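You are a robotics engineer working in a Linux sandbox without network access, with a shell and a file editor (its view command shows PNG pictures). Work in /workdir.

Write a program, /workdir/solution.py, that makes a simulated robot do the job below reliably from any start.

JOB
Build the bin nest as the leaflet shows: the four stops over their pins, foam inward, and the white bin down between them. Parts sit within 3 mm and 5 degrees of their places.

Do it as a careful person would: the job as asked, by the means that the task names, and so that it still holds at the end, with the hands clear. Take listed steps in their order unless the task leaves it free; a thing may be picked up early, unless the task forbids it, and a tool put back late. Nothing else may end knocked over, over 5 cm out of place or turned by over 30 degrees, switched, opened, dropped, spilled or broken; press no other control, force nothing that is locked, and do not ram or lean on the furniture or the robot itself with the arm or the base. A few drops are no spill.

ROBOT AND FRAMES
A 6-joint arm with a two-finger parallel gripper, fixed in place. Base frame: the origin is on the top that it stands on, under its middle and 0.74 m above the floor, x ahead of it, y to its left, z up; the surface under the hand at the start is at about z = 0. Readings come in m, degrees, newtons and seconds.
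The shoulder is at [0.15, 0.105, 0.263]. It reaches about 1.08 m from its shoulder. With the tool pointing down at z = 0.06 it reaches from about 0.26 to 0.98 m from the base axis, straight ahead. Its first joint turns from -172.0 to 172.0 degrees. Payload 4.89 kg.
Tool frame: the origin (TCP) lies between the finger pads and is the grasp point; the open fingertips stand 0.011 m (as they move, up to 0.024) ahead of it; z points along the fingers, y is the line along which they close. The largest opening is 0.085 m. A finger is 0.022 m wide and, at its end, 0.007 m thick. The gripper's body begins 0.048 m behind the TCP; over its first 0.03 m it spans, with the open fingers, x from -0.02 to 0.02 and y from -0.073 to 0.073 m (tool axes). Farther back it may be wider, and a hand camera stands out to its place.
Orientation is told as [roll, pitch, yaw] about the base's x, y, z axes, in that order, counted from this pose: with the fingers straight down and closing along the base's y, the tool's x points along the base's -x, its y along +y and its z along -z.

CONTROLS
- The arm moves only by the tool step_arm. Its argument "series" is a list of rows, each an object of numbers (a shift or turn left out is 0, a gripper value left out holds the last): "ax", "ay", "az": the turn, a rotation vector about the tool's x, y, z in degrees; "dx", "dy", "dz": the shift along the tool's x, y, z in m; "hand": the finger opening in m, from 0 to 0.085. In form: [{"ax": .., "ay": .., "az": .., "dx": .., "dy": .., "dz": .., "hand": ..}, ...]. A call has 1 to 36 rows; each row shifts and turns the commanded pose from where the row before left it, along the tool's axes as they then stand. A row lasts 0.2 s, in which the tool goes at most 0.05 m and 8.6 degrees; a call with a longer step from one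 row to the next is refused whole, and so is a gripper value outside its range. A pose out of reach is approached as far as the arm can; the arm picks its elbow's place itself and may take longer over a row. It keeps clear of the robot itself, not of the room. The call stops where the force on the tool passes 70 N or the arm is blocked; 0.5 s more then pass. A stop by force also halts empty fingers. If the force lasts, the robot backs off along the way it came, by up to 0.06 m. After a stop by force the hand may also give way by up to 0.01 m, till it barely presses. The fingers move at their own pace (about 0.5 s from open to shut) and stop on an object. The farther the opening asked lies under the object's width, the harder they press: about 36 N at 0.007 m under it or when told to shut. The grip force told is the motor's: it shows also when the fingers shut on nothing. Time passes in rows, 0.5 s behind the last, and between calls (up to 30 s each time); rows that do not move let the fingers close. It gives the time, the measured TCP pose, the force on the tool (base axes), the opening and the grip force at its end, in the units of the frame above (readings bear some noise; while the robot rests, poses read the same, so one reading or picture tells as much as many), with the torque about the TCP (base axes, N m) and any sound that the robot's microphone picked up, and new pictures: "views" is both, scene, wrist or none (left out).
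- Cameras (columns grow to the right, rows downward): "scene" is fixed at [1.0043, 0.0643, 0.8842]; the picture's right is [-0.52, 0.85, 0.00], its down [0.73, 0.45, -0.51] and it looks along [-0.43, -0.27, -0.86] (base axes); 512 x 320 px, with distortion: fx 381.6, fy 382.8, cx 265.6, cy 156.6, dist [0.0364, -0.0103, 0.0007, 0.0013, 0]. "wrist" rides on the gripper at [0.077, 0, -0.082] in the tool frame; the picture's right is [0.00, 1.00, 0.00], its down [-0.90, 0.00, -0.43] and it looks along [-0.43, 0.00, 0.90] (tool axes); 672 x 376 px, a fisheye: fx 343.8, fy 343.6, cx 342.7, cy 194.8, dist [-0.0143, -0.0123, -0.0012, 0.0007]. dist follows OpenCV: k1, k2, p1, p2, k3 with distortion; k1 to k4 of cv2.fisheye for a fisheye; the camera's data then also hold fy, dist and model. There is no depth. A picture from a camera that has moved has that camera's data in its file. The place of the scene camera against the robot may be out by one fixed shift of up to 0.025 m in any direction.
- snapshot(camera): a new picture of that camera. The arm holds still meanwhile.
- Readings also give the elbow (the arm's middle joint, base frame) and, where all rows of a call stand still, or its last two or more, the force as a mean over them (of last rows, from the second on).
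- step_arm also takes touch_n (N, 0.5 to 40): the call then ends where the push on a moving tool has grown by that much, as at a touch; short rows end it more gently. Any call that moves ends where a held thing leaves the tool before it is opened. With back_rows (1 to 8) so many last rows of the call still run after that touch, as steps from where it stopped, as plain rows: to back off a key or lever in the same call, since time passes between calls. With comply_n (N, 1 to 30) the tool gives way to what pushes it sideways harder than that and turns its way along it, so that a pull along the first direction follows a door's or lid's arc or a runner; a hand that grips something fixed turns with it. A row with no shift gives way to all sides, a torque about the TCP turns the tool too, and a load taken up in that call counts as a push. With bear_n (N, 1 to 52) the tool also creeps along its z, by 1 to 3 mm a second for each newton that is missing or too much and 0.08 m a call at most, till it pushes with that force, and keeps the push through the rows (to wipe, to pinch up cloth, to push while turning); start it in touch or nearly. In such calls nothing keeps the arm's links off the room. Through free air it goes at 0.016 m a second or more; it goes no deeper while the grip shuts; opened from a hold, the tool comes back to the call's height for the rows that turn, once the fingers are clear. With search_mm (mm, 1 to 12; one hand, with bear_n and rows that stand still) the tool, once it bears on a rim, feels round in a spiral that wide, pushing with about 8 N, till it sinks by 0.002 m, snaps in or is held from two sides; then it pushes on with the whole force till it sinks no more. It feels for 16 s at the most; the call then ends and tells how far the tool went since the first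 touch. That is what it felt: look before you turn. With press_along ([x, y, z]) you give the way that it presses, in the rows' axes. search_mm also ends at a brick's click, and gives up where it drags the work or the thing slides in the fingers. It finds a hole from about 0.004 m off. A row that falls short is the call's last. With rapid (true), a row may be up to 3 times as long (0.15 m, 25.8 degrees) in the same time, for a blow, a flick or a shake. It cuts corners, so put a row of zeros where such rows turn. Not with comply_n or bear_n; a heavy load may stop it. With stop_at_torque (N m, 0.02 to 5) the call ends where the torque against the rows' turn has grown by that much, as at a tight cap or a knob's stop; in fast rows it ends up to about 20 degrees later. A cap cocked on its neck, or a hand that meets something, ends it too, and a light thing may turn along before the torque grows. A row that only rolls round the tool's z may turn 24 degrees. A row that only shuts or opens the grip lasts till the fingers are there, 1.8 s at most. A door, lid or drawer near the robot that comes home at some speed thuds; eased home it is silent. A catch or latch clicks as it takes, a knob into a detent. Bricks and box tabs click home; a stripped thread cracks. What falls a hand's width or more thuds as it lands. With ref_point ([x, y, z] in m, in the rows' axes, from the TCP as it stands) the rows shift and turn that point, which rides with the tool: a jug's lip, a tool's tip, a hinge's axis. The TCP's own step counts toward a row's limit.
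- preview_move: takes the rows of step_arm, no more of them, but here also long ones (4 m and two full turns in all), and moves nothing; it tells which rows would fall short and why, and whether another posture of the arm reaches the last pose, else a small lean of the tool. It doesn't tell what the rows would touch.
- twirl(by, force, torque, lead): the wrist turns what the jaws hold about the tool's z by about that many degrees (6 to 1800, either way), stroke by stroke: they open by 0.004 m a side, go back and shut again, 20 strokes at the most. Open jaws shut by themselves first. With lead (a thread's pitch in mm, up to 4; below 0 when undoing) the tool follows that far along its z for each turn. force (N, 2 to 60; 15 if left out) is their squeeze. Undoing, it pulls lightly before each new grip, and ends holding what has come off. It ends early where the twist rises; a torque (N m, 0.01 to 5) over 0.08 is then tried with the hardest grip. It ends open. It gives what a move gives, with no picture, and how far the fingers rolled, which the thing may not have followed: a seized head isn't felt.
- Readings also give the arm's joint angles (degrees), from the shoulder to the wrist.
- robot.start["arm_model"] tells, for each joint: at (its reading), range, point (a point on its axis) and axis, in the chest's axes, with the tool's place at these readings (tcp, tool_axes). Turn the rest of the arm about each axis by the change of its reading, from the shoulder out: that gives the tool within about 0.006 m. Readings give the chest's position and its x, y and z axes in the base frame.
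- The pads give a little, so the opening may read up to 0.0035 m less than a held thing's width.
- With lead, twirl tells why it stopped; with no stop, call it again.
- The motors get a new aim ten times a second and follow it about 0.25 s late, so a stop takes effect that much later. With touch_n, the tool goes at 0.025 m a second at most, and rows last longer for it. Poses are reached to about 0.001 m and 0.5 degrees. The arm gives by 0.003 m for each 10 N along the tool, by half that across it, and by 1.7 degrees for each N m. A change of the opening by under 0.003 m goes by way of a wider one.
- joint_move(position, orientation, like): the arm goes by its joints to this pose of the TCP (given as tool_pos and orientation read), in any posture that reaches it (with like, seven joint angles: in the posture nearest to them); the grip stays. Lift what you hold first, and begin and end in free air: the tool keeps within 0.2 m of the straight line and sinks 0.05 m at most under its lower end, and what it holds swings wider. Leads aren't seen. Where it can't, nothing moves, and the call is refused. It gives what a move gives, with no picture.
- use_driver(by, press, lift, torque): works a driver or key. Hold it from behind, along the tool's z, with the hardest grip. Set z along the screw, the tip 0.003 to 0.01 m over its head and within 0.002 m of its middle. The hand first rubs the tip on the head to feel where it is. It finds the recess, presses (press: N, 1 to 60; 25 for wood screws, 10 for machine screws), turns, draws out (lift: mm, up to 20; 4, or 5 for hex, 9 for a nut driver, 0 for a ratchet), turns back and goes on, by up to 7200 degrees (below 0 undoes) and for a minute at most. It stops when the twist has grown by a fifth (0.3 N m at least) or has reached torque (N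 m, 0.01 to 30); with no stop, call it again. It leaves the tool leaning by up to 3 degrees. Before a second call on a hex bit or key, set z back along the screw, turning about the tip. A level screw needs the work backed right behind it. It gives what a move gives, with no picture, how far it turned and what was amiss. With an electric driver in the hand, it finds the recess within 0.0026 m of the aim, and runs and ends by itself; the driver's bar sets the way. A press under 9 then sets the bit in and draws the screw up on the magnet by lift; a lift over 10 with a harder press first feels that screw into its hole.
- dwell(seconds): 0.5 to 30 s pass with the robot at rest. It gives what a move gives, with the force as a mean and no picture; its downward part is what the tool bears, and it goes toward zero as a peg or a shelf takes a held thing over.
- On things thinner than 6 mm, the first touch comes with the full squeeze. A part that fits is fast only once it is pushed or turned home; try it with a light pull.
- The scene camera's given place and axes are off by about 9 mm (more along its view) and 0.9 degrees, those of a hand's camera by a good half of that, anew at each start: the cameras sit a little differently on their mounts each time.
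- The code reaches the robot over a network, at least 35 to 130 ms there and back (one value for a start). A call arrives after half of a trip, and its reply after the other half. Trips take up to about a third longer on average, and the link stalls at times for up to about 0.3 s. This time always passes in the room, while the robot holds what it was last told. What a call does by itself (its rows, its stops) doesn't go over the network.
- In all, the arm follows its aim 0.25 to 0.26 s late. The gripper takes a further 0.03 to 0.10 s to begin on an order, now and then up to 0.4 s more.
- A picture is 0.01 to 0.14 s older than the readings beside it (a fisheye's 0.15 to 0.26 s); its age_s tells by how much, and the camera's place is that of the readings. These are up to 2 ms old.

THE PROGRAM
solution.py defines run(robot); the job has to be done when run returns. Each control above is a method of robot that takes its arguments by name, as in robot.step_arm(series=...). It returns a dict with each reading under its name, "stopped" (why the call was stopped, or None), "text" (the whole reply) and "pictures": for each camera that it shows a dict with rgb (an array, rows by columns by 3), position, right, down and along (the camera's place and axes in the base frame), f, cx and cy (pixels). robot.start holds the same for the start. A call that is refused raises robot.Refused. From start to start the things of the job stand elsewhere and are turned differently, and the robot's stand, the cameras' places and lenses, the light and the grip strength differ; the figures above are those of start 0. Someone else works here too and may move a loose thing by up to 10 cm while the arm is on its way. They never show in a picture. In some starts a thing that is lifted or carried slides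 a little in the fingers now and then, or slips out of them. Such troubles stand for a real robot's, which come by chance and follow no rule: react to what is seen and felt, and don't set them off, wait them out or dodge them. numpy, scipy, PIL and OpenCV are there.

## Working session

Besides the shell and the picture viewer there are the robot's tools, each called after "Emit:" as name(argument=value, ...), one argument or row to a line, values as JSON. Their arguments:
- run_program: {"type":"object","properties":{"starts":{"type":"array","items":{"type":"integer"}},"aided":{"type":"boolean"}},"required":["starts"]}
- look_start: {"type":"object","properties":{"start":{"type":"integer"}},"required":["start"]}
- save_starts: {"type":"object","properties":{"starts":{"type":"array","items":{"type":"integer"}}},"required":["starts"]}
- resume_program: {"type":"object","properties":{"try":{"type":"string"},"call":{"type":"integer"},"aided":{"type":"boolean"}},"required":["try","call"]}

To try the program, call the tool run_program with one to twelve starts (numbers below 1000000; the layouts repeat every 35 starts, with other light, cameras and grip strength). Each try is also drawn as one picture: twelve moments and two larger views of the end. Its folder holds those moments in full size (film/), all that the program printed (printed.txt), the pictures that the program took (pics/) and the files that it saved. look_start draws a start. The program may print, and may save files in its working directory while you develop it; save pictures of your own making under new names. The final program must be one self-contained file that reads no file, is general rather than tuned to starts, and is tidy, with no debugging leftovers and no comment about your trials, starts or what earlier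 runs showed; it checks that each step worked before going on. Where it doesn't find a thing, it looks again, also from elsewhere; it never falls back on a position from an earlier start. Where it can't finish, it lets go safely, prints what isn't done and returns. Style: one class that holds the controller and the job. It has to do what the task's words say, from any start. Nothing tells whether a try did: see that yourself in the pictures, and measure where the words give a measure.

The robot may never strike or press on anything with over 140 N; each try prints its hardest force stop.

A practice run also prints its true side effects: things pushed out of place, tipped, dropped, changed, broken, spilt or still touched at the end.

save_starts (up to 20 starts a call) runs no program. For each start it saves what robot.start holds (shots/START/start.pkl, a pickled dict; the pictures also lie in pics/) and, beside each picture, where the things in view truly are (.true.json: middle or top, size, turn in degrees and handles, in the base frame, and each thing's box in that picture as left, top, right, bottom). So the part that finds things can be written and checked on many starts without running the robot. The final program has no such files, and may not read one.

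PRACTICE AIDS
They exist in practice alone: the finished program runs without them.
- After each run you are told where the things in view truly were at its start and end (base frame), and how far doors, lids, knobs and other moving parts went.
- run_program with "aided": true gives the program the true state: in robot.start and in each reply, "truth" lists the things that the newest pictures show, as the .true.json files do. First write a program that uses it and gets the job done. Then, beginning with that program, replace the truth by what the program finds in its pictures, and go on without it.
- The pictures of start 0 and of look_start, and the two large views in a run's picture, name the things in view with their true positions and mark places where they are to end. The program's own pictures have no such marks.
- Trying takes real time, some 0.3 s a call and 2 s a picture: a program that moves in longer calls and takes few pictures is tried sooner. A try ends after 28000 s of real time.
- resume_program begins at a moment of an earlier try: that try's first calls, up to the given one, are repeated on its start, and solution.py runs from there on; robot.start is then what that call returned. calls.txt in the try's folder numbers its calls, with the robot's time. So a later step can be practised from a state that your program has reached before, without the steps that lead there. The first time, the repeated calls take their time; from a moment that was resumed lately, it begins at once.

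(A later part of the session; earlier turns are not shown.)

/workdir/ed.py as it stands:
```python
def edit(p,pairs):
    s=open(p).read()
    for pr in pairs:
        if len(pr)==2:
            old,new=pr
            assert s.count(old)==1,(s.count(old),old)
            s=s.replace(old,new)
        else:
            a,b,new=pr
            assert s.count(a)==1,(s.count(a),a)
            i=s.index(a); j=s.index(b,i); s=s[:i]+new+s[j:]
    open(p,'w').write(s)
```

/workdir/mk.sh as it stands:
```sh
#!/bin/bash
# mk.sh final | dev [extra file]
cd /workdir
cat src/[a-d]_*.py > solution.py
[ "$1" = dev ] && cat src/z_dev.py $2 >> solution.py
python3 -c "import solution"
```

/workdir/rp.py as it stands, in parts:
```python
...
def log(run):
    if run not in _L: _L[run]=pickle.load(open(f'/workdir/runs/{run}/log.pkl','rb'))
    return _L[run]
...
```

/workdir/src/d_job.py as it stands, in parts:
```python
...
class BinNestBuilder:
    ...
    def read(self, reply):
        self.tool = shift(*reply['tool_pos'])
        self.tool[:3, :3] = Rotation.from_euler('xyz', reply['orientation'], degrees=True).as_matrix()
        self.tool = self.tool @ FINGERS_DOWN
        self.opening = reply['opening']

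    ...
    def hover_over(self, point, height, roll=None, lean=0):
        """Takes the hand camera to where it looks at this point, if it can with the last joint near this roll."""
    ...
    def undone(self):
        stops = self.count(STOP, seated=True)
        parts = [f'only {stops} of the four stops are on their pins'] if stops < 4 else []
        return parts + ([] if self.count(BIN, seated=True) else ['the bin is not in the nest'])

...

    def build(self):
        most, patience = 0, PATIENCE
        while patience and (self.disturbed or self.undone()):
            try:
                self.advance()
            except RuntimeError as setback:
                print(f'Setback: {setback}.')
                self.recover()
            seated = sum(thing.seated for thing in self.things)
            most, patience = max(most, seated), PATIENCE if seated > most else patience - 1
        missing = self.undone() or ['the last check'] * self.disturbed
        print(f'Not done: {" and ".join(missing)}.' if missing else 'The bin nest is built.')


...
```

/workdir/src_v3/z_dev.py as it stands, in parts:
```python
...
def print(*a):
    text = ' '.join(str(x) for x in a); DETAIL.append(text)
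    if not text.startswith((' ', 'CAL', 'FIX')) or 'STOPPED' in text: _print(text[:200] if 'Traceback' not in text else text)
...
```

```bash
cd /workdir && for s in 545 553; do echo == $s; grep -v "^    rej" runs/034_start$s/detail.txt | tail -16 | cut -c1-170; done; echo; grep -v "^    rej" runs/034_start553/detail.txt | grep -B9 -A6 "did not get hold" | cut -c1-170; for s in 540 546 545 549 548 553; do echo == $s $(grep "CAL" runs/034_start$s/detail.txt | cut -c7-10); python3 - <<EOF
import re,numpy as np
t=open('runs/034_start$s/detail.txt').read()
print('   ',[(k,len(q),np.percentile(q,[0,10,50,100]).round(2).tolist()) for k in ('add stop','add bin','held') for q in [[float(x) for x in re.findall(k+r'(?: pic \d+)? q(\d\.\d+)',t)]] if q])
EOF
done
```

```text
== 545
    plate n1 q0.59 (0.5940 -0.1843 0.0000 yaw 135.1 tilt 0.0) change 0.0 mm 0.06
  NOTOUCH call 125 off [ 0.6 -0.5 -1. ] [0.7, 0.7, -2.8]
  settle 10 calls miss [-0.16  0.8   0.04] ang 0.38
  TOUCH call 136 off [0.3 0.  5.7] [-0.8, 0.7, -1.6]
  released call 138
 pic 29 call 141 t=324 tool (0.5640 -0.1549 0.1709 yaw -45.0 tilt 19.9)
    add bin pic 29 q0.87 d0.26 upright (0.5944 -0.1844 0.0125 yaw 135.2 tilt 0.1) SEATED ERR 0.3 -0.4 0.5 yaw 0.2 (true tilt 0)
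    plate n1 q0.80 (0.5940 -0.1841 0.0000 yaw 135.1 tilt 0.0) change 0.1 mm 0.00
    add stop pic 29 q0.66 d0.28 upright (0.5282 -0.1178 0.0122 yaw 135.1 tilt 0.5) SEATED ERR -0.6 0.1 0.2 yaw 0.1 (true tilt 1)
    add stop pic 29 q0.68 d0.28 upright (0.6577 -0.1203 0.0123 yaw 44.4 tilt 0.7) SEATED ERR 0.6 0.6 0.3 yaw -0.6 (true tilt 1)
    add stop pic 29 q0.54 d0.27 upright (0.6601 -0.2509 0.0124 yaw -45.1 tilt 0.8) SEATED ERR -0.0 -0.7 0.4 yaw -0.1 (true tilt 1)
    add stop pic 29 q0.49 d0.27 upright (0.5305 -0.2485 0.0123 yaw -134.8 tilt 0.7)  ERR -0.4 -0.3 0.3 yaw 0.2 (true tilt 1)
 pic 30 call 143 t=357 tool (0.5432 -0.2356 0.1483 yaw -60.0 tilt 0.2)
    add stop pic 30 q0.73 d0.23 upright (0.5306 -0.2482 0.0125 yaw -135.1 tilt 1.2) SEATED ERR -0.2 0.2 0.5 yaw -0.1 (true tilt 1)
The bin nest is built.
END calls 143 pics 31 t=357 cpu 105
== 553
    plate n1 q0.71 (0.5498 -0.2901 0.0000 yaw 0.1 tilt 0.0) change 0.1 mm 0.09
  NOTOUCH call 153 off [-0.4 -0.5 -1.1] [0.4, -0.2, -2.1]
  settle 3 calls miss [-0.15  0.03 -0.48] ang 0.32
  TOUCH call 157 off [0.5 0.5 5.7] [0.0, -0.3, -3.2]
  released call 159
 pic 36 call 162 t=426 tool (0.5394 -0.3325 0.1729 yaw 74.9 tilt 20.0)
    add bin pic 36 q0.85 d0.28 upright (0.5507 -0.2907 0.0122 yaw -179.9 tilt 0.2) SEATED ERR -0.3 -0.6 0.2 yaw 0.1 (true tilt 0)
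    plate n1 q0.82 (0.5501 -0.2903 0.0000 yaw 0.1 tilt 0.0) change 0.3 mm 0.10
    add stop pic 36 q0.58 d0.29 upright (0.4560 -0.2899 0.0124 yaw 179.6 tilt 0.9) SEATED ERR -0.7 0.1 0.4 yaw -0.4 (true tilt 1)
    add stop pic 36 q0.71 d0.29 upright (0.5504 -0.3802 0.0124 yaw -89.9 tilt 0.9) SEATED ERR 0.4 -1.0 0.4 yaw 0.1 (true tilt 1)
    add stop pic 36 q0.52 d0.29 upright (0.6441 -0.2904 0.0125 yaw 0.3 tilt 1.1) SEATED ERR 0.8 -0.4 0.5 yaw 0.3 (true tilt 1)
    add stop pic 36 q0.50 d0.29 upright (0.5499 -0.2002 0.0124 yaw 89.6 tilt 1.0)  ERR -0.2 0.5 0.4 yaw -0.4 (true tilt 1)
 pic 37 call 164 t=460 tool (0.5489 -0.2197 0.1487 yaw 75.1 tilt 0.3)
    add stop pic 37 q0.69 d0.24 upright (0.5496 -0.2006 0.0123 yaw 89.7 tilt 0.6) SEATED ERR -0.4 0.2 0.3 yaw -0.3 (true tilt 1)
The bin nest is built.
END calls 164 pics 38 t=460 cpu 182

    add bin pic 24 q0.71 d0.40 upright (0.2899 -0.3843 0.0005 yaw 47.7 tilt 0.3)  ERR 0.1 -0.3 0.5 yaw -0.3 (true tilt 0)
    plate n1 q0.84 (0.5496 -0.2903 0.0000 yaw 0.1 tilt 0.0) change 0.3 mm 0.12
    add stop pic 24 q0.75 d0.29 upright (0.5496 -0.2007 0.0126 yaw 90.2 tilt 1.2) SEATED ERR -0.5 -0.0 0.6 yaw 0.2 (true tilt 1)
    add stop pic 24 q0.68 d0.29 upright (0.4567 -0.2902 0.0126 yaw -179.5 tilt 1.1) SEATED ERR 0.1 -0.2 0.6 yaw -0.5 (true tilt 1)
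    add stop pic 24 q0.70 d0.29 upright (0.5502 -0.3800 0.0127 yaw -89.9 tilt 1.4) SEATED ERR 0.2 -0.6 0.6 yaw 0.1 (true tilt 1)
  plan cost 31 grip 0 w0.0284 back 0.0115 open 0.054 tool (0.9061 -0.3442 0.0268 yaw -90.2 tilt 8.2) roll -119 -> (0.6433 -0.2901 0.0120 yaw 0.0 tilt 0.0) entry 0.012 [1.
 pic 25 call 106 t=288 tool (0.9064 -0.3348 0.0963 yaw -90.1 tilt 8.1)
    add stop pic 25 q0.68 d0.20 upright (0.9064 -0.3567 0.0003 yaw -89.3 tilt 0.9)  ERR 0.5 -0.4 0.3 yaw -0.3 (true tilt 1)
  plan cost 24 grip 0 w0.0284 back 0.0115 open 0.054 tool (0.9054 -0.3463 0.0271 yaw -89.3 tilt 4.9) roll -122 -> (0.6433 -0.2901 0.0120 yaw 0.0 tilt 0.0) entry 0.012 [1.
Setback: the fingers did not get hold of the stop.
 pic 26 call 117 t=307 tool (0.5470 -0.2450 0.1708 yaw -90.0 tilt 20.1)
    add bin pic 26 q0.70 d0.40 upright (0.2890 -0.3836 0.0000 yaw 47.3 tilt 0.5)  ERR -0.8 0.3 0.0 yaw -0.7 (true tilt 0)
    plate n1 q0.83 (0.5496 -0.2899 0.0000 yaw 0.1 tilt 0.0) change 0.4 mm 0.14
    add stop pic 26 q0.73 d0.29 upright (0.5492 -0.2005 0.0125 yaw 89.9 tilt 0.9) SEATED ERR -0.8 0.2 0.5 yaw -0.1 (true tilt 1)
    add stop pic 26 q0.65 d0.29 upright (0.4567 -0.2899 0.0125 yaw -179.4 tilt 0.9) SEATED ERR -0.0 0.0 0.5 yaw -0.4 (true tilt 1)
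    add stop pic 26 q0.72 d0.29 upright (0.5501 -0.3796 0.0126 yaw -89.9 tilt 1.3) SEATED ERR 0.1 -0.2 0.5 yaw 0.1 (true tilt 1)
== 540 32 3 c 32
    [('add stop', 35, [0.48, 0.55, 0.71, 0.78]), ('add bin', 8, [0.65, 0.67, 0.8, 0.87]), ('held', 10, [0.64, 0.66, 0.69, 0.8])]
== 546 33 3 c 33
    [('add stop', 26, [0.58, 0.64, 0.68, 0.75]), ('add bin', 6, [0.65, 0.68, 0.74, 0.79]), ('held', 10, [0.6, 0.6, 0.7, 0.77])]
== 545 31 3 c 31
    [('add stop', 32, [0.49, 0.62, 0.7, 0.82]), ('add bin', 5, [0.65, 0.68, 0.85, 0.87]), ('held', 11, [0.64, 0.65, 0.72, 0.79])]
== 549 27 4 c 27
    [('add stop', 28, [0.58, 0.64, 0.72, 0.79]), ('add bin', 6, [0.68, 0.7, 0.76, 0.83]), ('held', 10, [0.63, 0.64, 0.7, 0.8])]
== 548 30 4 c 30
    [('add stop', 32, [0.57, 0.61, 0.69, 0.82]), ('add bin', 8, [0.51, 0.52, 0.65, 0.8]), ('held', 12, [0.53, 0.55, 0.7, 0.75])]
== 553 26 4 c 26
    [('add stop', 40, [0.5, 0.64, 0.72, 0.79]), ('add bin', 7, [0.7, 0.71, 0.76, 0.85]), ('held', 12, [0.67, 0.67, 0.7, 0.73])]
```

View /workdir/runs/034_start553/film.png

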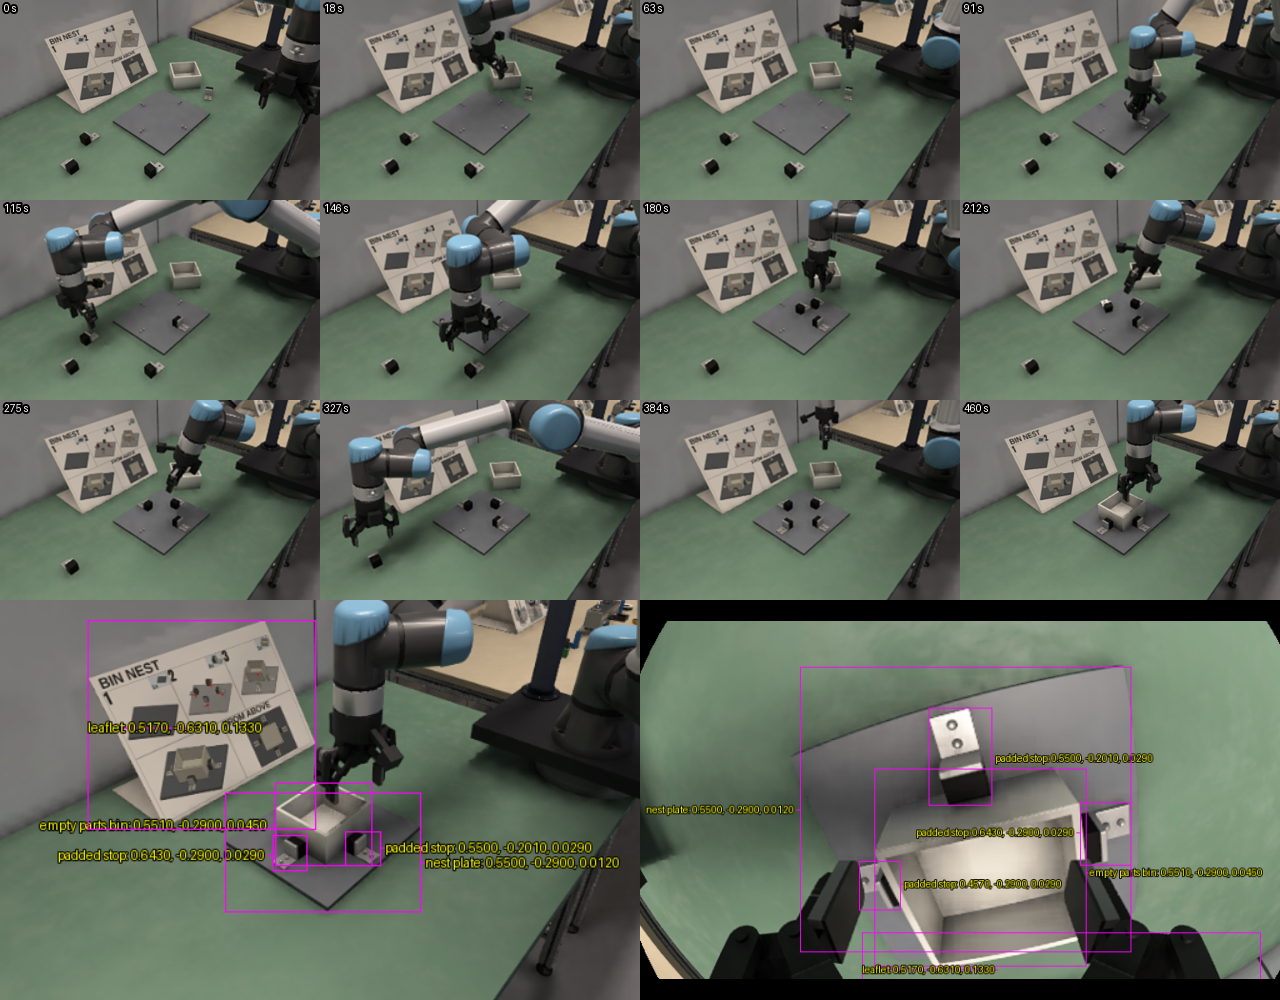

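```bash
cd /workdir && grep -v "^    rej" runs/034_start553/detail.txt | grep -A16 "did not get hold" | tail -11 | cut -c1-190; sed -n '105,118p' runs/034_start553/calls.txt | cut -c1-220; python3 - <<'EOF'
from rp import *
for i in (25,26,27,28,29):
    l=log('034_start553')[i]; print(i,l['call'],[(t['centre'],t['yaw']) for t in l['truth'] if 'stop' in t['name'] and t['centre'][0]>.7])
EOF
```

```text
    add stop pic 26 q0.72 d0.29 upright (0.5501 -0.3796 0.0126 yaw -89.9 tilt 1.3) SEATED ERR 0.1 -0.2 0.5 yaw 0.1 (true tilt 1)
 pic 27 call 119 t=316 tool (0.9086 -0.2984 0.1285 yaw -90.1 tilt 20.0)
    add stop pic 27 q0.76 d0.25 upright (0.9220 -0.4143 0.0004 yaw -101.8 tilt 1.1)  ERR 0.2 0.0 0.4 yaw 0.2 (true tilt 1)
Setback: the stop is not where it was.
  plan cost 46 grip 10 w0.0284 back 0.0165 open 0.054 tool (0.9216 -0.4033 0.0320 yaw -105.8 tilt 9.8) roll -108 -> (0.6433 -0.2901 0.0120 yaw 0.0 tilt 0.0) entry 0.012 [2.4s]
 pic 28 call 122 t=330 tool (0.9106 -0.3997 0.1001 yaw -105.7 tilt 9.7)
    add stop pic 28 q0.71 d0.21 upright (0.9221 -0.4143 0.0003 yaw -101.6 tilt 0.8)  ERR 0.1 -0.1 0.3 yaw 0.4 (true tilt 1)
  plan cost 45 grip 10 w0.0284 back 0.0165 open 0.054 tool (0.9213 -0.4035 0.0320 yaw -101.6 tilt 10.1) roll -112 -> (0.6433 -0.2901 0.0120 yaw 0.0 tilt 0.0) entry 0.012 [2.1s]
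  grasped call 128 opening 0.0292
 pic 29 call 129 t=346 tool (0.9217 -0.4037 0.0502 yaw -101.8 tilt 10.1)
    held q0.72 moved [ 0.38 -0.05 -2.57] turn [ 0.1  1.2 -0.1] ERR -0.2 -0.2 0.8 yaw 0.0 (true tilt 11)
105 286.3 s step_arm
106 287.5 s step_arm
107 289.9 s step_arm
108 290.9 s step_arm
109 291.7 s step_arm
110 294.7 s step_arm
111 295.5 s step_arm
112 296.7 s step_arm
113 297.9 s step_arm
114 298.9 s step_arm
115 304.6 s step_arm
116 305.8 s step_arm
117 307.0 s step_arm
118 315.3 s step_arm
25 106 [([0.906, -0.356, 0.017], -89.0)]
26 117 [([0.922, -0.414, 0.017], -102.0)]
27 119 [([0.922, -0.414, 0.017], -102.0)]
28 122 [([0.922, -0.414, 0.017], -102.0)]
29 129 [([0.922, -0.414, 0.037], -102.0)]
```

```bash
cd /workdir && python3 - <<'EOF'
from ed import edit
edit('src/d_job.py',[
("""        missing = self.undone() or""","""        if self.calibrated:
            with suppress(RuntimeError):
                self.hover_over(self.plate[:3, 3], 0.24, lean=20)
        missing = self.undone() or"""),
("""    def build(self):
""",'''    def build(self):
        """Works till all is seen to be in place or nothing more gets done, then takes the hand clear and reports."""
'''),
])
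EOF
./mk.sh final && awk 'length>120' solution.py; grep -n "truth\|open(\|pickle\|^class \|print(" solution.py; cp -r src src_v4; sed -n '/^def calibrate/,/^def fit_leaflet/p;/    def find_fixtures/,/    def inspect/p' solution.py
```

```text
820:class BinNestBuilder:
1351:                print(f'Setback: {setback}.')
1359:        print(f'Not done: {" and ".join(missing)}.' if missing else 'The bin nest is built.')
def calibrate(views, mount, plate):
    """Fits the hand camera's mount and the plate's pose to the pins' tips, and moves the views to suit.

    Gives both, and how many sightings of a tip they explain.
    """
    def apply(change):
        new_mount = mount @ shift(*change[:3]) @ turn(*change[3:6])
        for view in views:
            view.pose = view.hand @ new_mount
        return new_mount, plate @ shift(*change[6:8]) @ turn(z=change[8])

    def misses(change):
        new_plate = apply(change)[1]
        return np.array([project(view, placed(new_plate, tip)) - pixel for view, tip, pixel in sightings])

    change, spread = np.zeros(9), np.array([0.01] * 3 + [2] * 3 + [0.02, 0.02, 4])
    apply(change)
    sightings = [(view, tip, pixel) for view in views for tip, pixel in sight_pins(view, plate)]
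    if not sightings:
        return mount, plate, 0
    for loss, scale in (('soft_l1', 1), ('cauchy', 0.3)):
        change = least_squares(lambda x: np.r_[misses(x).ravel(), 0.2 * x / spread], change, x_scale=spread,
                               loss=loss, f_scale=scale).x
    return *apply(change), (norm(misses(change), axis=1) < 0.7).sum()


def fit_leaflet(views, pose):
    def find_fixtures(self):
        """Finds the plate and the leaflet roughly in the scene camera, if need be with the arm out of its view."""
        picture = self.robot.start['pictures']['scene']
        self.follow([shift(z=max(0.33 - self.tool[2, 3], 0)) @ self.tool])
        for attempt in range(4):
            view = make_view(picture, camera_pose(picture))
            self.plate, plate_score = scan([view], PLATE_PROBES, (0.2, 0), 0.9, 0.008, range(0, 180, 5))
            self.leaflet, leaflet_score = scan([view], LEAFLET_PROBES, self.plate[:2, 3], 0.55, 0.008, range(0, 360, 4))
            if plate_score > 0.7 - 0.06 * attempt and leaflet_score > 0.4 - 0.03 * attempt:
                return
            outward = self.tool[:2, 3] - SHOULDER[:2]
            drawn_in = shift(*outward * (0.3 / norm(outward) - 1), 0.37 + 0.04 * attempt - self.tool[2, 3])
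            self.follow([drawn_in @ self.tool])
            picture = self.step([{'dx': 0.0}] * 3, views='scene')['pictures']['scene']
        raise RuntimeError('the plate and the leaflet are not to be seen')

    def circle_plate(self, view):
        """Finds the plate in a view from above, then takes views of it from four sides."""
        rough, score = scan([view], PLATE_PROBES, self.plate[:2, 3], 0.14, 0.004, range(0, 180, 3))
        if score < 0.55:
            raise RuntimeError('the hand camera does not find the plate')
        if not self.calibrated:
            self.leaflet = shift(*(rough - self.plate)[:3, 3]) @ self.leaflet
        self.plate = fit_plate([view], rough)[0]
        views, side = [], np.sign(posture(self.tool).roll) or 1
        for x, roll, lean in ((0.1, 135, 0), (-0.1, 45, 18), (0.1, -45, 18), (-0.1, -135, 0)):
            self.hover_over(placed(self.plate, np.array([x, 0, PLATE_TOP])), 0.17, side * roll, lean)
            views.append(self.picture())
        return views

    def measure_fixtures(self):
        """Measures the plate by its pins, which also tells how the hand camera sits, and then the leaflet."""
        over = self.plate[:3, 3] + 0.06 * self.tool[:3, 0] - self.tool[:3, 3]
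        self.follow([shift(*over[:2]) @ self.tool])
        first = self.picture()
        views = [first] + self.circle_plate(first)
        either_way = [calibrate(views, self.mount, self.plate @ turn(z=way)) for way in (0, 90)]
        mount, plate, _ = max(either_way, key=lambda fit: fit[2])
        mount, plate, explained = calibrate(views, mount, plate)
        if explained < 18:
            raise RuntimeError('the pins are not clearly seen')
        self.mount, self.plate, self.calibrated = mount, plate, True
        self.leaflet = fit_leaflet(views, self.leaflet)
        for view in views[1:]:
            self.update(view)

    def inspect(self):
```

Emit:
run_program(
  starts=[1001,1004,1007,1010,1013,1016,1019,1022,1025,1028,1031,1034],
)

```text
start 1001: the program ran to its end; ended at 413 s after 177 calls; force stops 0; side effects: none; picture: runs/035_start1001/film.png
truly, at the start (base frame, m): padded stop middle [0.653, -0.006, 0.017], turned -130.0 degrees; padded stop middle [0.863, -0.193, 0.017], turned 16.0 degrees; padded stop middle [0.757, -0.219, 0.017], turned 145.0 degrees; padded stop middle [0.406, -0.012, 0.017], turned -10.0 degrees; empty parts bin middle [0.298, -0.229, 0.033], turned -155.0 degrees
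truly, at the end (base frame, m): padded stop middle [0.457, -0.19, 0.029], turned -180.0 degrees; padded stop middle [0.55, -0.279, 0.029], turned -90.0 degrees; padded stop middle [0.55, -0.1, 0.029], turned 90.0 degrees; padded stop middle [0.643, -0.19, 0.029], turned 0.0 degrees; empty parts bin middle [0.551, -0.189, 0.045], turned -180.0 degrees; nest plate middle [0.55, -0.19, 0.012], turned -180.0 degrees; leaflet middle [0.499, -0.463, 0.133], turned -175.0 degrees
Setback: the stop slipped out of the fingers.
Setback: the bin slipped out of the fingers.
The bin nest is built.

start 1004: the program ran to its end; ended at 299 s after 135 calls; force stops 0; side effects: none; picture: runs/035_start1004/film.png
truly, at the start (base frame, m): padded stop middle [0.62, -0.106, 0.017], turned 180.0 degrees; padded stop middle [0.738, -0.209, 0.017], turned 96.0 degrees; padded stop middle [0.733, -0.336, 0.017], turned -26.0 degrees; padded stop middle [0.311, -0.238, 0.017], turned -3.0 degrees; empty parts bin middle [0.248, -0.396, 0.033], turned -3.0 degrees; leaflet middle [0.469, -0.617, 0.133], turned 175.0 degrees; nest plate middle [0.5, -0.29, 0.012], turned 180.0 degrees
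truly, at the end (base frame, m): padded stop middle [0.407, -0.29, 0.029], turned 180.0 degrees; padded stop middle [0.5, -0.379, 0.029], turned -90.0 degrees; padded stop middle [0.593, -0.29, 0.029], turned 0.0 degrees; padded stop middle [0.5, -0.2, 0.029], turned 90.0 degrees; empty parts bin middle [0.5, -0.29, 0.045], turned 0.0 degrees; nest plate middle [0.5, -0.29, 0.012], turned -180.0 degrees; leaflet middle [0.469, -0.617, 0.133], turned 175.0 degrees
The bin nest is built.

start 1007: the program ran to its end; ended at 320 s after 128 calls; force stops 0; side effects: none; picture: runs/035_start1007/film.png
truly, at the start (base frame, m): padded stop middle [0.414, -0.282, 0.017], turned -6.0 degrees; padded stop middle [0.214, -0.237, 0.017], turned 11.0 degrees; padded stop middle [0.339, -0.094, 0.017], turned 137.0 degrees; padded stop middle [0.813, -0.189, 0.017], turned 162.0 degrees; empty parts bin middle [0.843, -0.017, 0.033], turned -6.0 degrees; leaflet middle [0.524, 0.151, 0.133], turned -4.0 degrees; nest plate middle [0.55, -0.11, 0.012], turned 0.0 degrees
truly, at the end (base frame, m): padded stop middle [0.457, -0.11, 0.029], turned 180.0 degrees; padded stop middle [0.55, -0.021, 0.029], turned 90.0 degrees; padded stop middle [0.55, -0.2, 0.029], turned -90.0 degrees; padded stop middle [0.643, -0.11, 0.029], turned 0.0 degrees; empty parts bin middle [0.55, -0.11, 0.045], turned 0.0 degrees; nest plate middle [0.55, -0.11, 0.012], turned 0.0 degrees; leaflet middle [0.524, 0.151, 0.133], turned -4.0 degrees
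Setback: the stop is not where it was.
The bin nest is built.

start 1010: the program ran to its end; ended at 333 s after 157 calls; force stops 0; side effects: none; picture: runs/035_start1010/film.png
truly, at the start (base frame, m): padded stop middle [0.761, -0.012, 0.017], turned -151.0 degrees; padded stop middle [0.864, -0.043, 0.017], turned 37.0 degrees; padded stop middle [0.753, -0.103, 0.017], turned -178.0 degrees; padded stop middle [0.407, 0.017, 0.017], turned 24.0 degrees; empty parts bin middle [0.292, -0.257, 0.033], turned -150.0 degrees; nest plate middle [0.55, -0.19, 0.012], turned 180.0 degrees
truly, at the end (base frame, m): padded stop middle [0.55, -0.28, 0.029], turned -90.0 degrees; padded stop middle [0.643, -0.19, 0.029], turned 0.0 degrees; padded stop middle [0.457, -0.19, 0.029], turned 179.0 degrees; padded stop middle [0.55, -0.1, 0.029], turned 90.0 degrees; empty parts bin middle [0.55, -0.19, 0.045], turned 180.0 degrees; nest plate middle [0.55, -0.19, 0.012], turned -180.0 degrees; leaflet middle [0.539, -0.504, 0.133], turned -177.0 degrees
Setback: the stop is not where it was.
The bin nest is built.

start 1013: the program ran to its end; ended at 324 s after 145 calls; force stops 0; side effects: none; picture: runs/035_start1013/film.png
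truly, at the start (base frame, m): padded stop middle [0.72, -0.087, 0.017], turned 19.0 degrees; padded stop middle [0.873, -0.372, 0.017], turned -64.0 degrees; padded stop middle [0.802, -0.249, 0.017], turned 108.0 degrees; padded stop middle [0.421, -0.106, 0.017], turned -41.0 degrees; empty parts bin middle [0.269, -0.384, 0.033], turned -156.0 degrees; leaflet middle [0.509, -0.629, 0.133], turned 179.0 degrees; nest plate middle [0.55, -0.29, 0.012], turned 180.0 degrees
truly, at the end (base frame, m): padded stop middle [0.643, -0.29, 0.029], turned 0.0 degrees; padded stop middle [0.457, -0.29, 0.029], turned 180.0 degrees; padded stop middle [0.55, -0.2, 0.029], turned 90.0 degrees; padded stop middle [0.551, -0.379, 0.029], turned -92.0 degrees; empty parts bin middle [0.55, -0.289, 0.045], turned 180.0 degrees; nest plate middle [0.55, -0.29, 0.012], turned 180.0 degrees; leaflet middle [0.509, -0.629, 0.133], turned 179.0 degrees
The bin nest is built.

start 1016: the program ran to its end; ended at 311 s after 130 calls; force stops 0; side effects: none; picture: runs/035_start1016/film.png
truly, at the start (base frame, m): padded stop middle [0.743, -0.058, 0.017], turned 54.0 degrees; padded stop middle [0.903, -0.167, 0.017], turned -95.0 degrees; padded stop middle [0.758, -0.218, 0.017], turned 114.0 degrees; padded stop middle [0.375, 0.012, 0.017], turned -22.0 degrees; empty parts bin middle [0.295, -0.266, 0.033], turned -152.0 degrees; nest plate middle [0.55, -0.19, 0.012], turned 180.0 degrees; leaflet middle [0.46, -0.509, 0.133], turned -175.0 degrees
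truly, at the end (base frame, m): padded stop middle [0.457, -0.19, 0.029], turned -180.0 degrees; padded stop middle [0.55, -0.28, 0.029], turned -90.0 degrees; padded stop middle [0.55, -0.101, 0.029], turned 90.0 degrees; padded stop middle [0.643, -0.19, 0.029], turned 0.0 degrees; empty parts bin middle [0.551, -0.19, 0.045], turned -180.0 degrees; nest plate middle [0.55, -0.19, 0.012], turned -180.0 degrees; leaflet middle [0.46, -0.509, 0.133], turned -175.0 degrees
The bin nest is built.

start 1019: the program ran to its end; ended at 306 s after 135 calls; force stops 0; side effects: none; picture: runs/035_start1019/film.png
truly, at the start (base frame, m): padded stop middle [0.658, -0.012, 0.017], turned -173.0 degrees; padded stop middle [0.859, -0.114, 0.017], turned -175.0 degrees; padded stop middle [0.788, -0.226, 0.017], turned -14.0 degrees; padded stop middle [0.41, -0.013, 0.017], turned -9.0 degrees; empty parts bin middle [0.297, -0.25, 0.033], turned 173.0 degrees; leaflet middle [0.552, -0.476, 0.133], turned 172.0 degrees; nest plate middle [0.55, -0.19, 0.012], turned 180.0 degrees
truly, at the end (base frame, m): padded stop middle [0.55, -0.279, 0.029], turned -90.0 degrees; padded stop middle [0.55, -0.1, 0.029], turned 90.0 degrees; padded stop middle [0.457, -0.19, 0.029], turned 180.0 degrees; padded stop middle [0.643, -0.19, 0.029], turned 0.0 degrees; empty parts bin middle [0.55, -0.19, 0.045], turned -180.0 degrees; nest plate middle [0.55, -0.19, 0.012], turned -180.0 degrees; leaflet middle [0.552, -0.476, 0.133], turned 172.0 degrees
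Setback: the fingers did not get hold of the stop.
The bin nest is built.

start 1022: the program ran to its end; ended at 335 s after 135 calls; force stops 0; side effects: none; picture: runs/035_start1022/film.png
truly, at the start (base frame, m): padded stop middle [0.774, -0.115, 0.017], turned 105.0 degrees; padded stop middle [0.734, -0.295, 0.017], turned -90.0 degrees; padded stop middle [0.787, -0.384, 0.017], turned 52.0 degrees; padded stop middle [0.36, -0.145, 0.017], turned -41.0 degrees; empty parts bin middle [0.237, -0.342, 0.033], turned 159.0 degrees
truly, at the end (base frame, m): padded stop middle [0.457, -0.29, 0.029], turned 180.0 degrees; padded stop middle [0.55, -0.38, 0.029], turned -90.0 degrees; padded stop middle [0.643, -0.29, 0.029], turned 0.0 degrees; padded stop middle [0.55, -0.2, 0.029], turned 90.0 degrees; empty parts bin middle [0.551, -0.29, 0.045], turned -180.0 degrees; nest plate middle [0.55, -0.29, 0.012], turned -180.0 degrees; leaflet middle [0.629, -0.597, 0.133], turned 176.0 degrees
Setback: the fingers did not get hold of the bin.
The bin nest is built.

start 1025: the program ran to its end; ended at 338 s after 132 calls; force stops 0; side effects: none; picture: runs/035_start1025/film.png
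truly, at the start (base frame, m): padded stop middle [0.768, -0.15, 0.017], turned -127.0 degrees; padded stop middle [0.896, -0.316, 0.017], turned -69.0 degrees; padded stop middle [0.783, -0.338, 0.017], turned 108.0 degrees; padded stop middle [0.35, -0.198, 0.017], turned 1.0 degrees; empty parts bin middle [0.307, -0.388, 0.033], turned -172.0 degrees; leaflet middle [0.585, -0.595, 0.133], turned -173.0 degrees; nest plate middle [0.55, -0.29, 0.012], turned 180.0 degrees
truly, at the end (base frame, m): padded stop middle [0.457, -0.29, 0.029], turned -180.0 degrees; padded stop middle [0.55, -0.379, 0.029], turned -90.0 degrees; padded stop middle [0.643, -0.29, 0.029], turned 0.0 degrees; padded stop middle [0.55, -0.201, 0.029], turned 90.0 degrees; empty parts bin middle [0.55, -0.29, 0.045], turned 180.0 degrees; nest plate middle [0.55, -0.29, 0.012], turned -180.0 degrees; leaflet middle [0.585, -0.595, 0.133], turned -173.0 degrees
The bin nest is built.

start 1028: the program ran to its end; ended at 385 s after 148 calls; force stops 0; side effects: none; picture: runs/035_start1028/film.png
truly, at the start (base frame, m): padded stop middle [0.65, -0.099, 0.017], turned -144.0 degrees; padded stop middle [0.926, -0.225, 0.017], turned -77.0 degrees; padded stop middle [0.822, -0.305, 0.017], turned -179.0 degrees; padded stop middle [0.358, -0.151, 0.017], turned 7.0 degrees; empty parts bin middle [0.311, -0.338, 0.033], turned -164.0 degrees; nest plate middle [0.55, -0.29, 0.012], turned 180.0 degrees; leaflet middle [0.648, -0.606, 0.133], turned -178.0 degrees
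truly, at the end (base frame, m): padded stop middle [0.457, -0.29, 0.029], turned -180.0 degrees; padded stop middle [0.55, -0.38, 0.029], turned -90.0 degrees; padded stop middle [0.643, -0.29, 0.029], turned 0.0 degrees; padded stop middle [0.55, -0.2, 0.029], turned 90.0 degrees; empty parts bin middle [0.551, -0.29, 0.045], turned 180.0 degrees; nest plate middle [0.55, -0.29, 0.012], turned -180.0 degrees; leaflet middle [0.648, -0.606, 0.133], turned -178.0 degrees
Setback: the stop slipped out of the fingers.
The bin nest is built.

start 1031: the program ran to its end; ended at 313 s after 149 calls; force stops 0; side effects: none; picture: runs/035_start1031/film.png
truly, at the start (base frame, m): padded stop middle [0.77, -0.106, 0.017], turned 43.0 degrees; padded stop middle [0.833, -0.233, 0.017], turned 107.0 degrees; padded stop middle [0.78, -0.32, 0.017], turned 141.0 degrees; padded stop middle [0.347, -0.202, 0.017], turned -163.0 degrees; empty parts bin middle [0.302, -0.392, 0.033], turned 1.0 degrees; nest plate middle [0.55, -0.29, 0.012], turned 180.0 degrees; leaflet middle [0.646, -0.56, 0.133], turned 175.0 degrees
truly, at the end (base frame, m): padded stop middle [0.55, -0.38, 0.029], turned -90.0 degrees; padded stop middle [0.643, -0.29, 0.029], turned 0.0 degrees; padded stop middle [0.55, -0.2, 0.029], turned 90.0 degrees; padded stop middle [0.457, -0.29, 0.029], turned -180.0 degrees; empty parts bin middle [0.55, -0.29, 0.045], turned 0.0 degrees; nest plate middle [0.55, -0.29, 0.012], turned 180.0 degrees; leaflet middle [0.646, -0.56, 0.133], turned 175.0 degrees
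The bin nest is built.

start 1034: the program ran to its end; ended at 304 s after 129 calls; force stops 0; side effects: none; picture: runs/035_start1034/film.png
truly, at the start (base frame, m): padded stop middle [0.716, -0.094, 0.017], turned -22.0 degrees; padded stop middle [0.88, -0.201, 0.017], turned -46.0 degrees; padded stop middle [0.768, -0.329, 0.017], turned 155.0 degrees; padded stop middle [0.333, -0.221, 0.017], turned -28.0 degrees; empty parts bin middle [0.283, -0.342, 0.033], turned -168.0 degrees; nest plate middle [0.55, -0.29, 0.012], turned 180.0 degrees
truly, at the end (base frame, m): padded stop middle [0.457, -0.29, 0.029], turned -180.0 degrees; padded stop middle [0.55, -0.38, 0.029], turned -90.0 degrees; padded stop middle [0.55, -0.201, 0.029], turned 90.0 degrees; padded stop middle [0.643, -0.29, 0.029], turned 0.0 degrees; empty parts bin middle [0.55, -0.29, 0.045], turned -180.0 degrees; nest plate middle [0.55, -0.29, 0.012], turned -180.0 degrees; leaflet middle [0.491, -0.598, 0.133], turned 178.0 degrees
The bin nest is built.
```

View /workdir/runs/035_start1001/film.png

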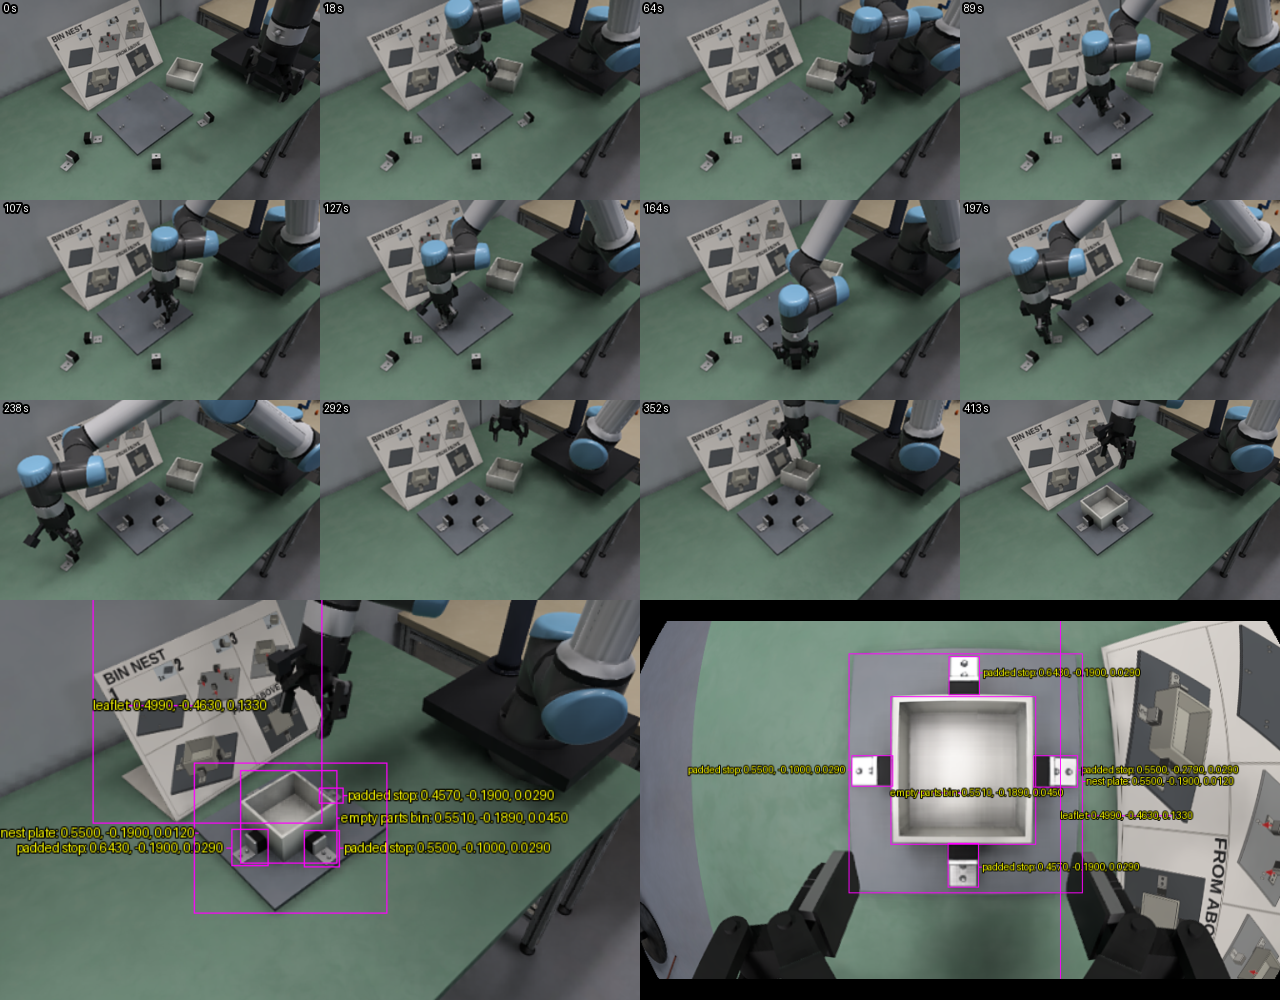

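```bash
cd /workdir && cmp solution.py runs/035_start1034/solution.py && echo same file as tried && wc -l solution.py
```

```text
same file as tried
1363 solution.py
```

```bash
cd /workdir && md5sum solution.py && wc -l solution.py && grep -n -i -E "truth|open\(|pickle|debug|imwrite" solution.py | head; ls runs | tail -15
```

```text
eb3360f559adf4715ade8be1fddde41a  solution.py
1363 solution.py
034_start548
034_start549
034_start553
035_start1001
035_start1004
035_start1007
035_start1010
035_start1013
035_start1016
035_start1019
035_start1022
035_start1025
035_start1028
035_start1031
035_start1034
```

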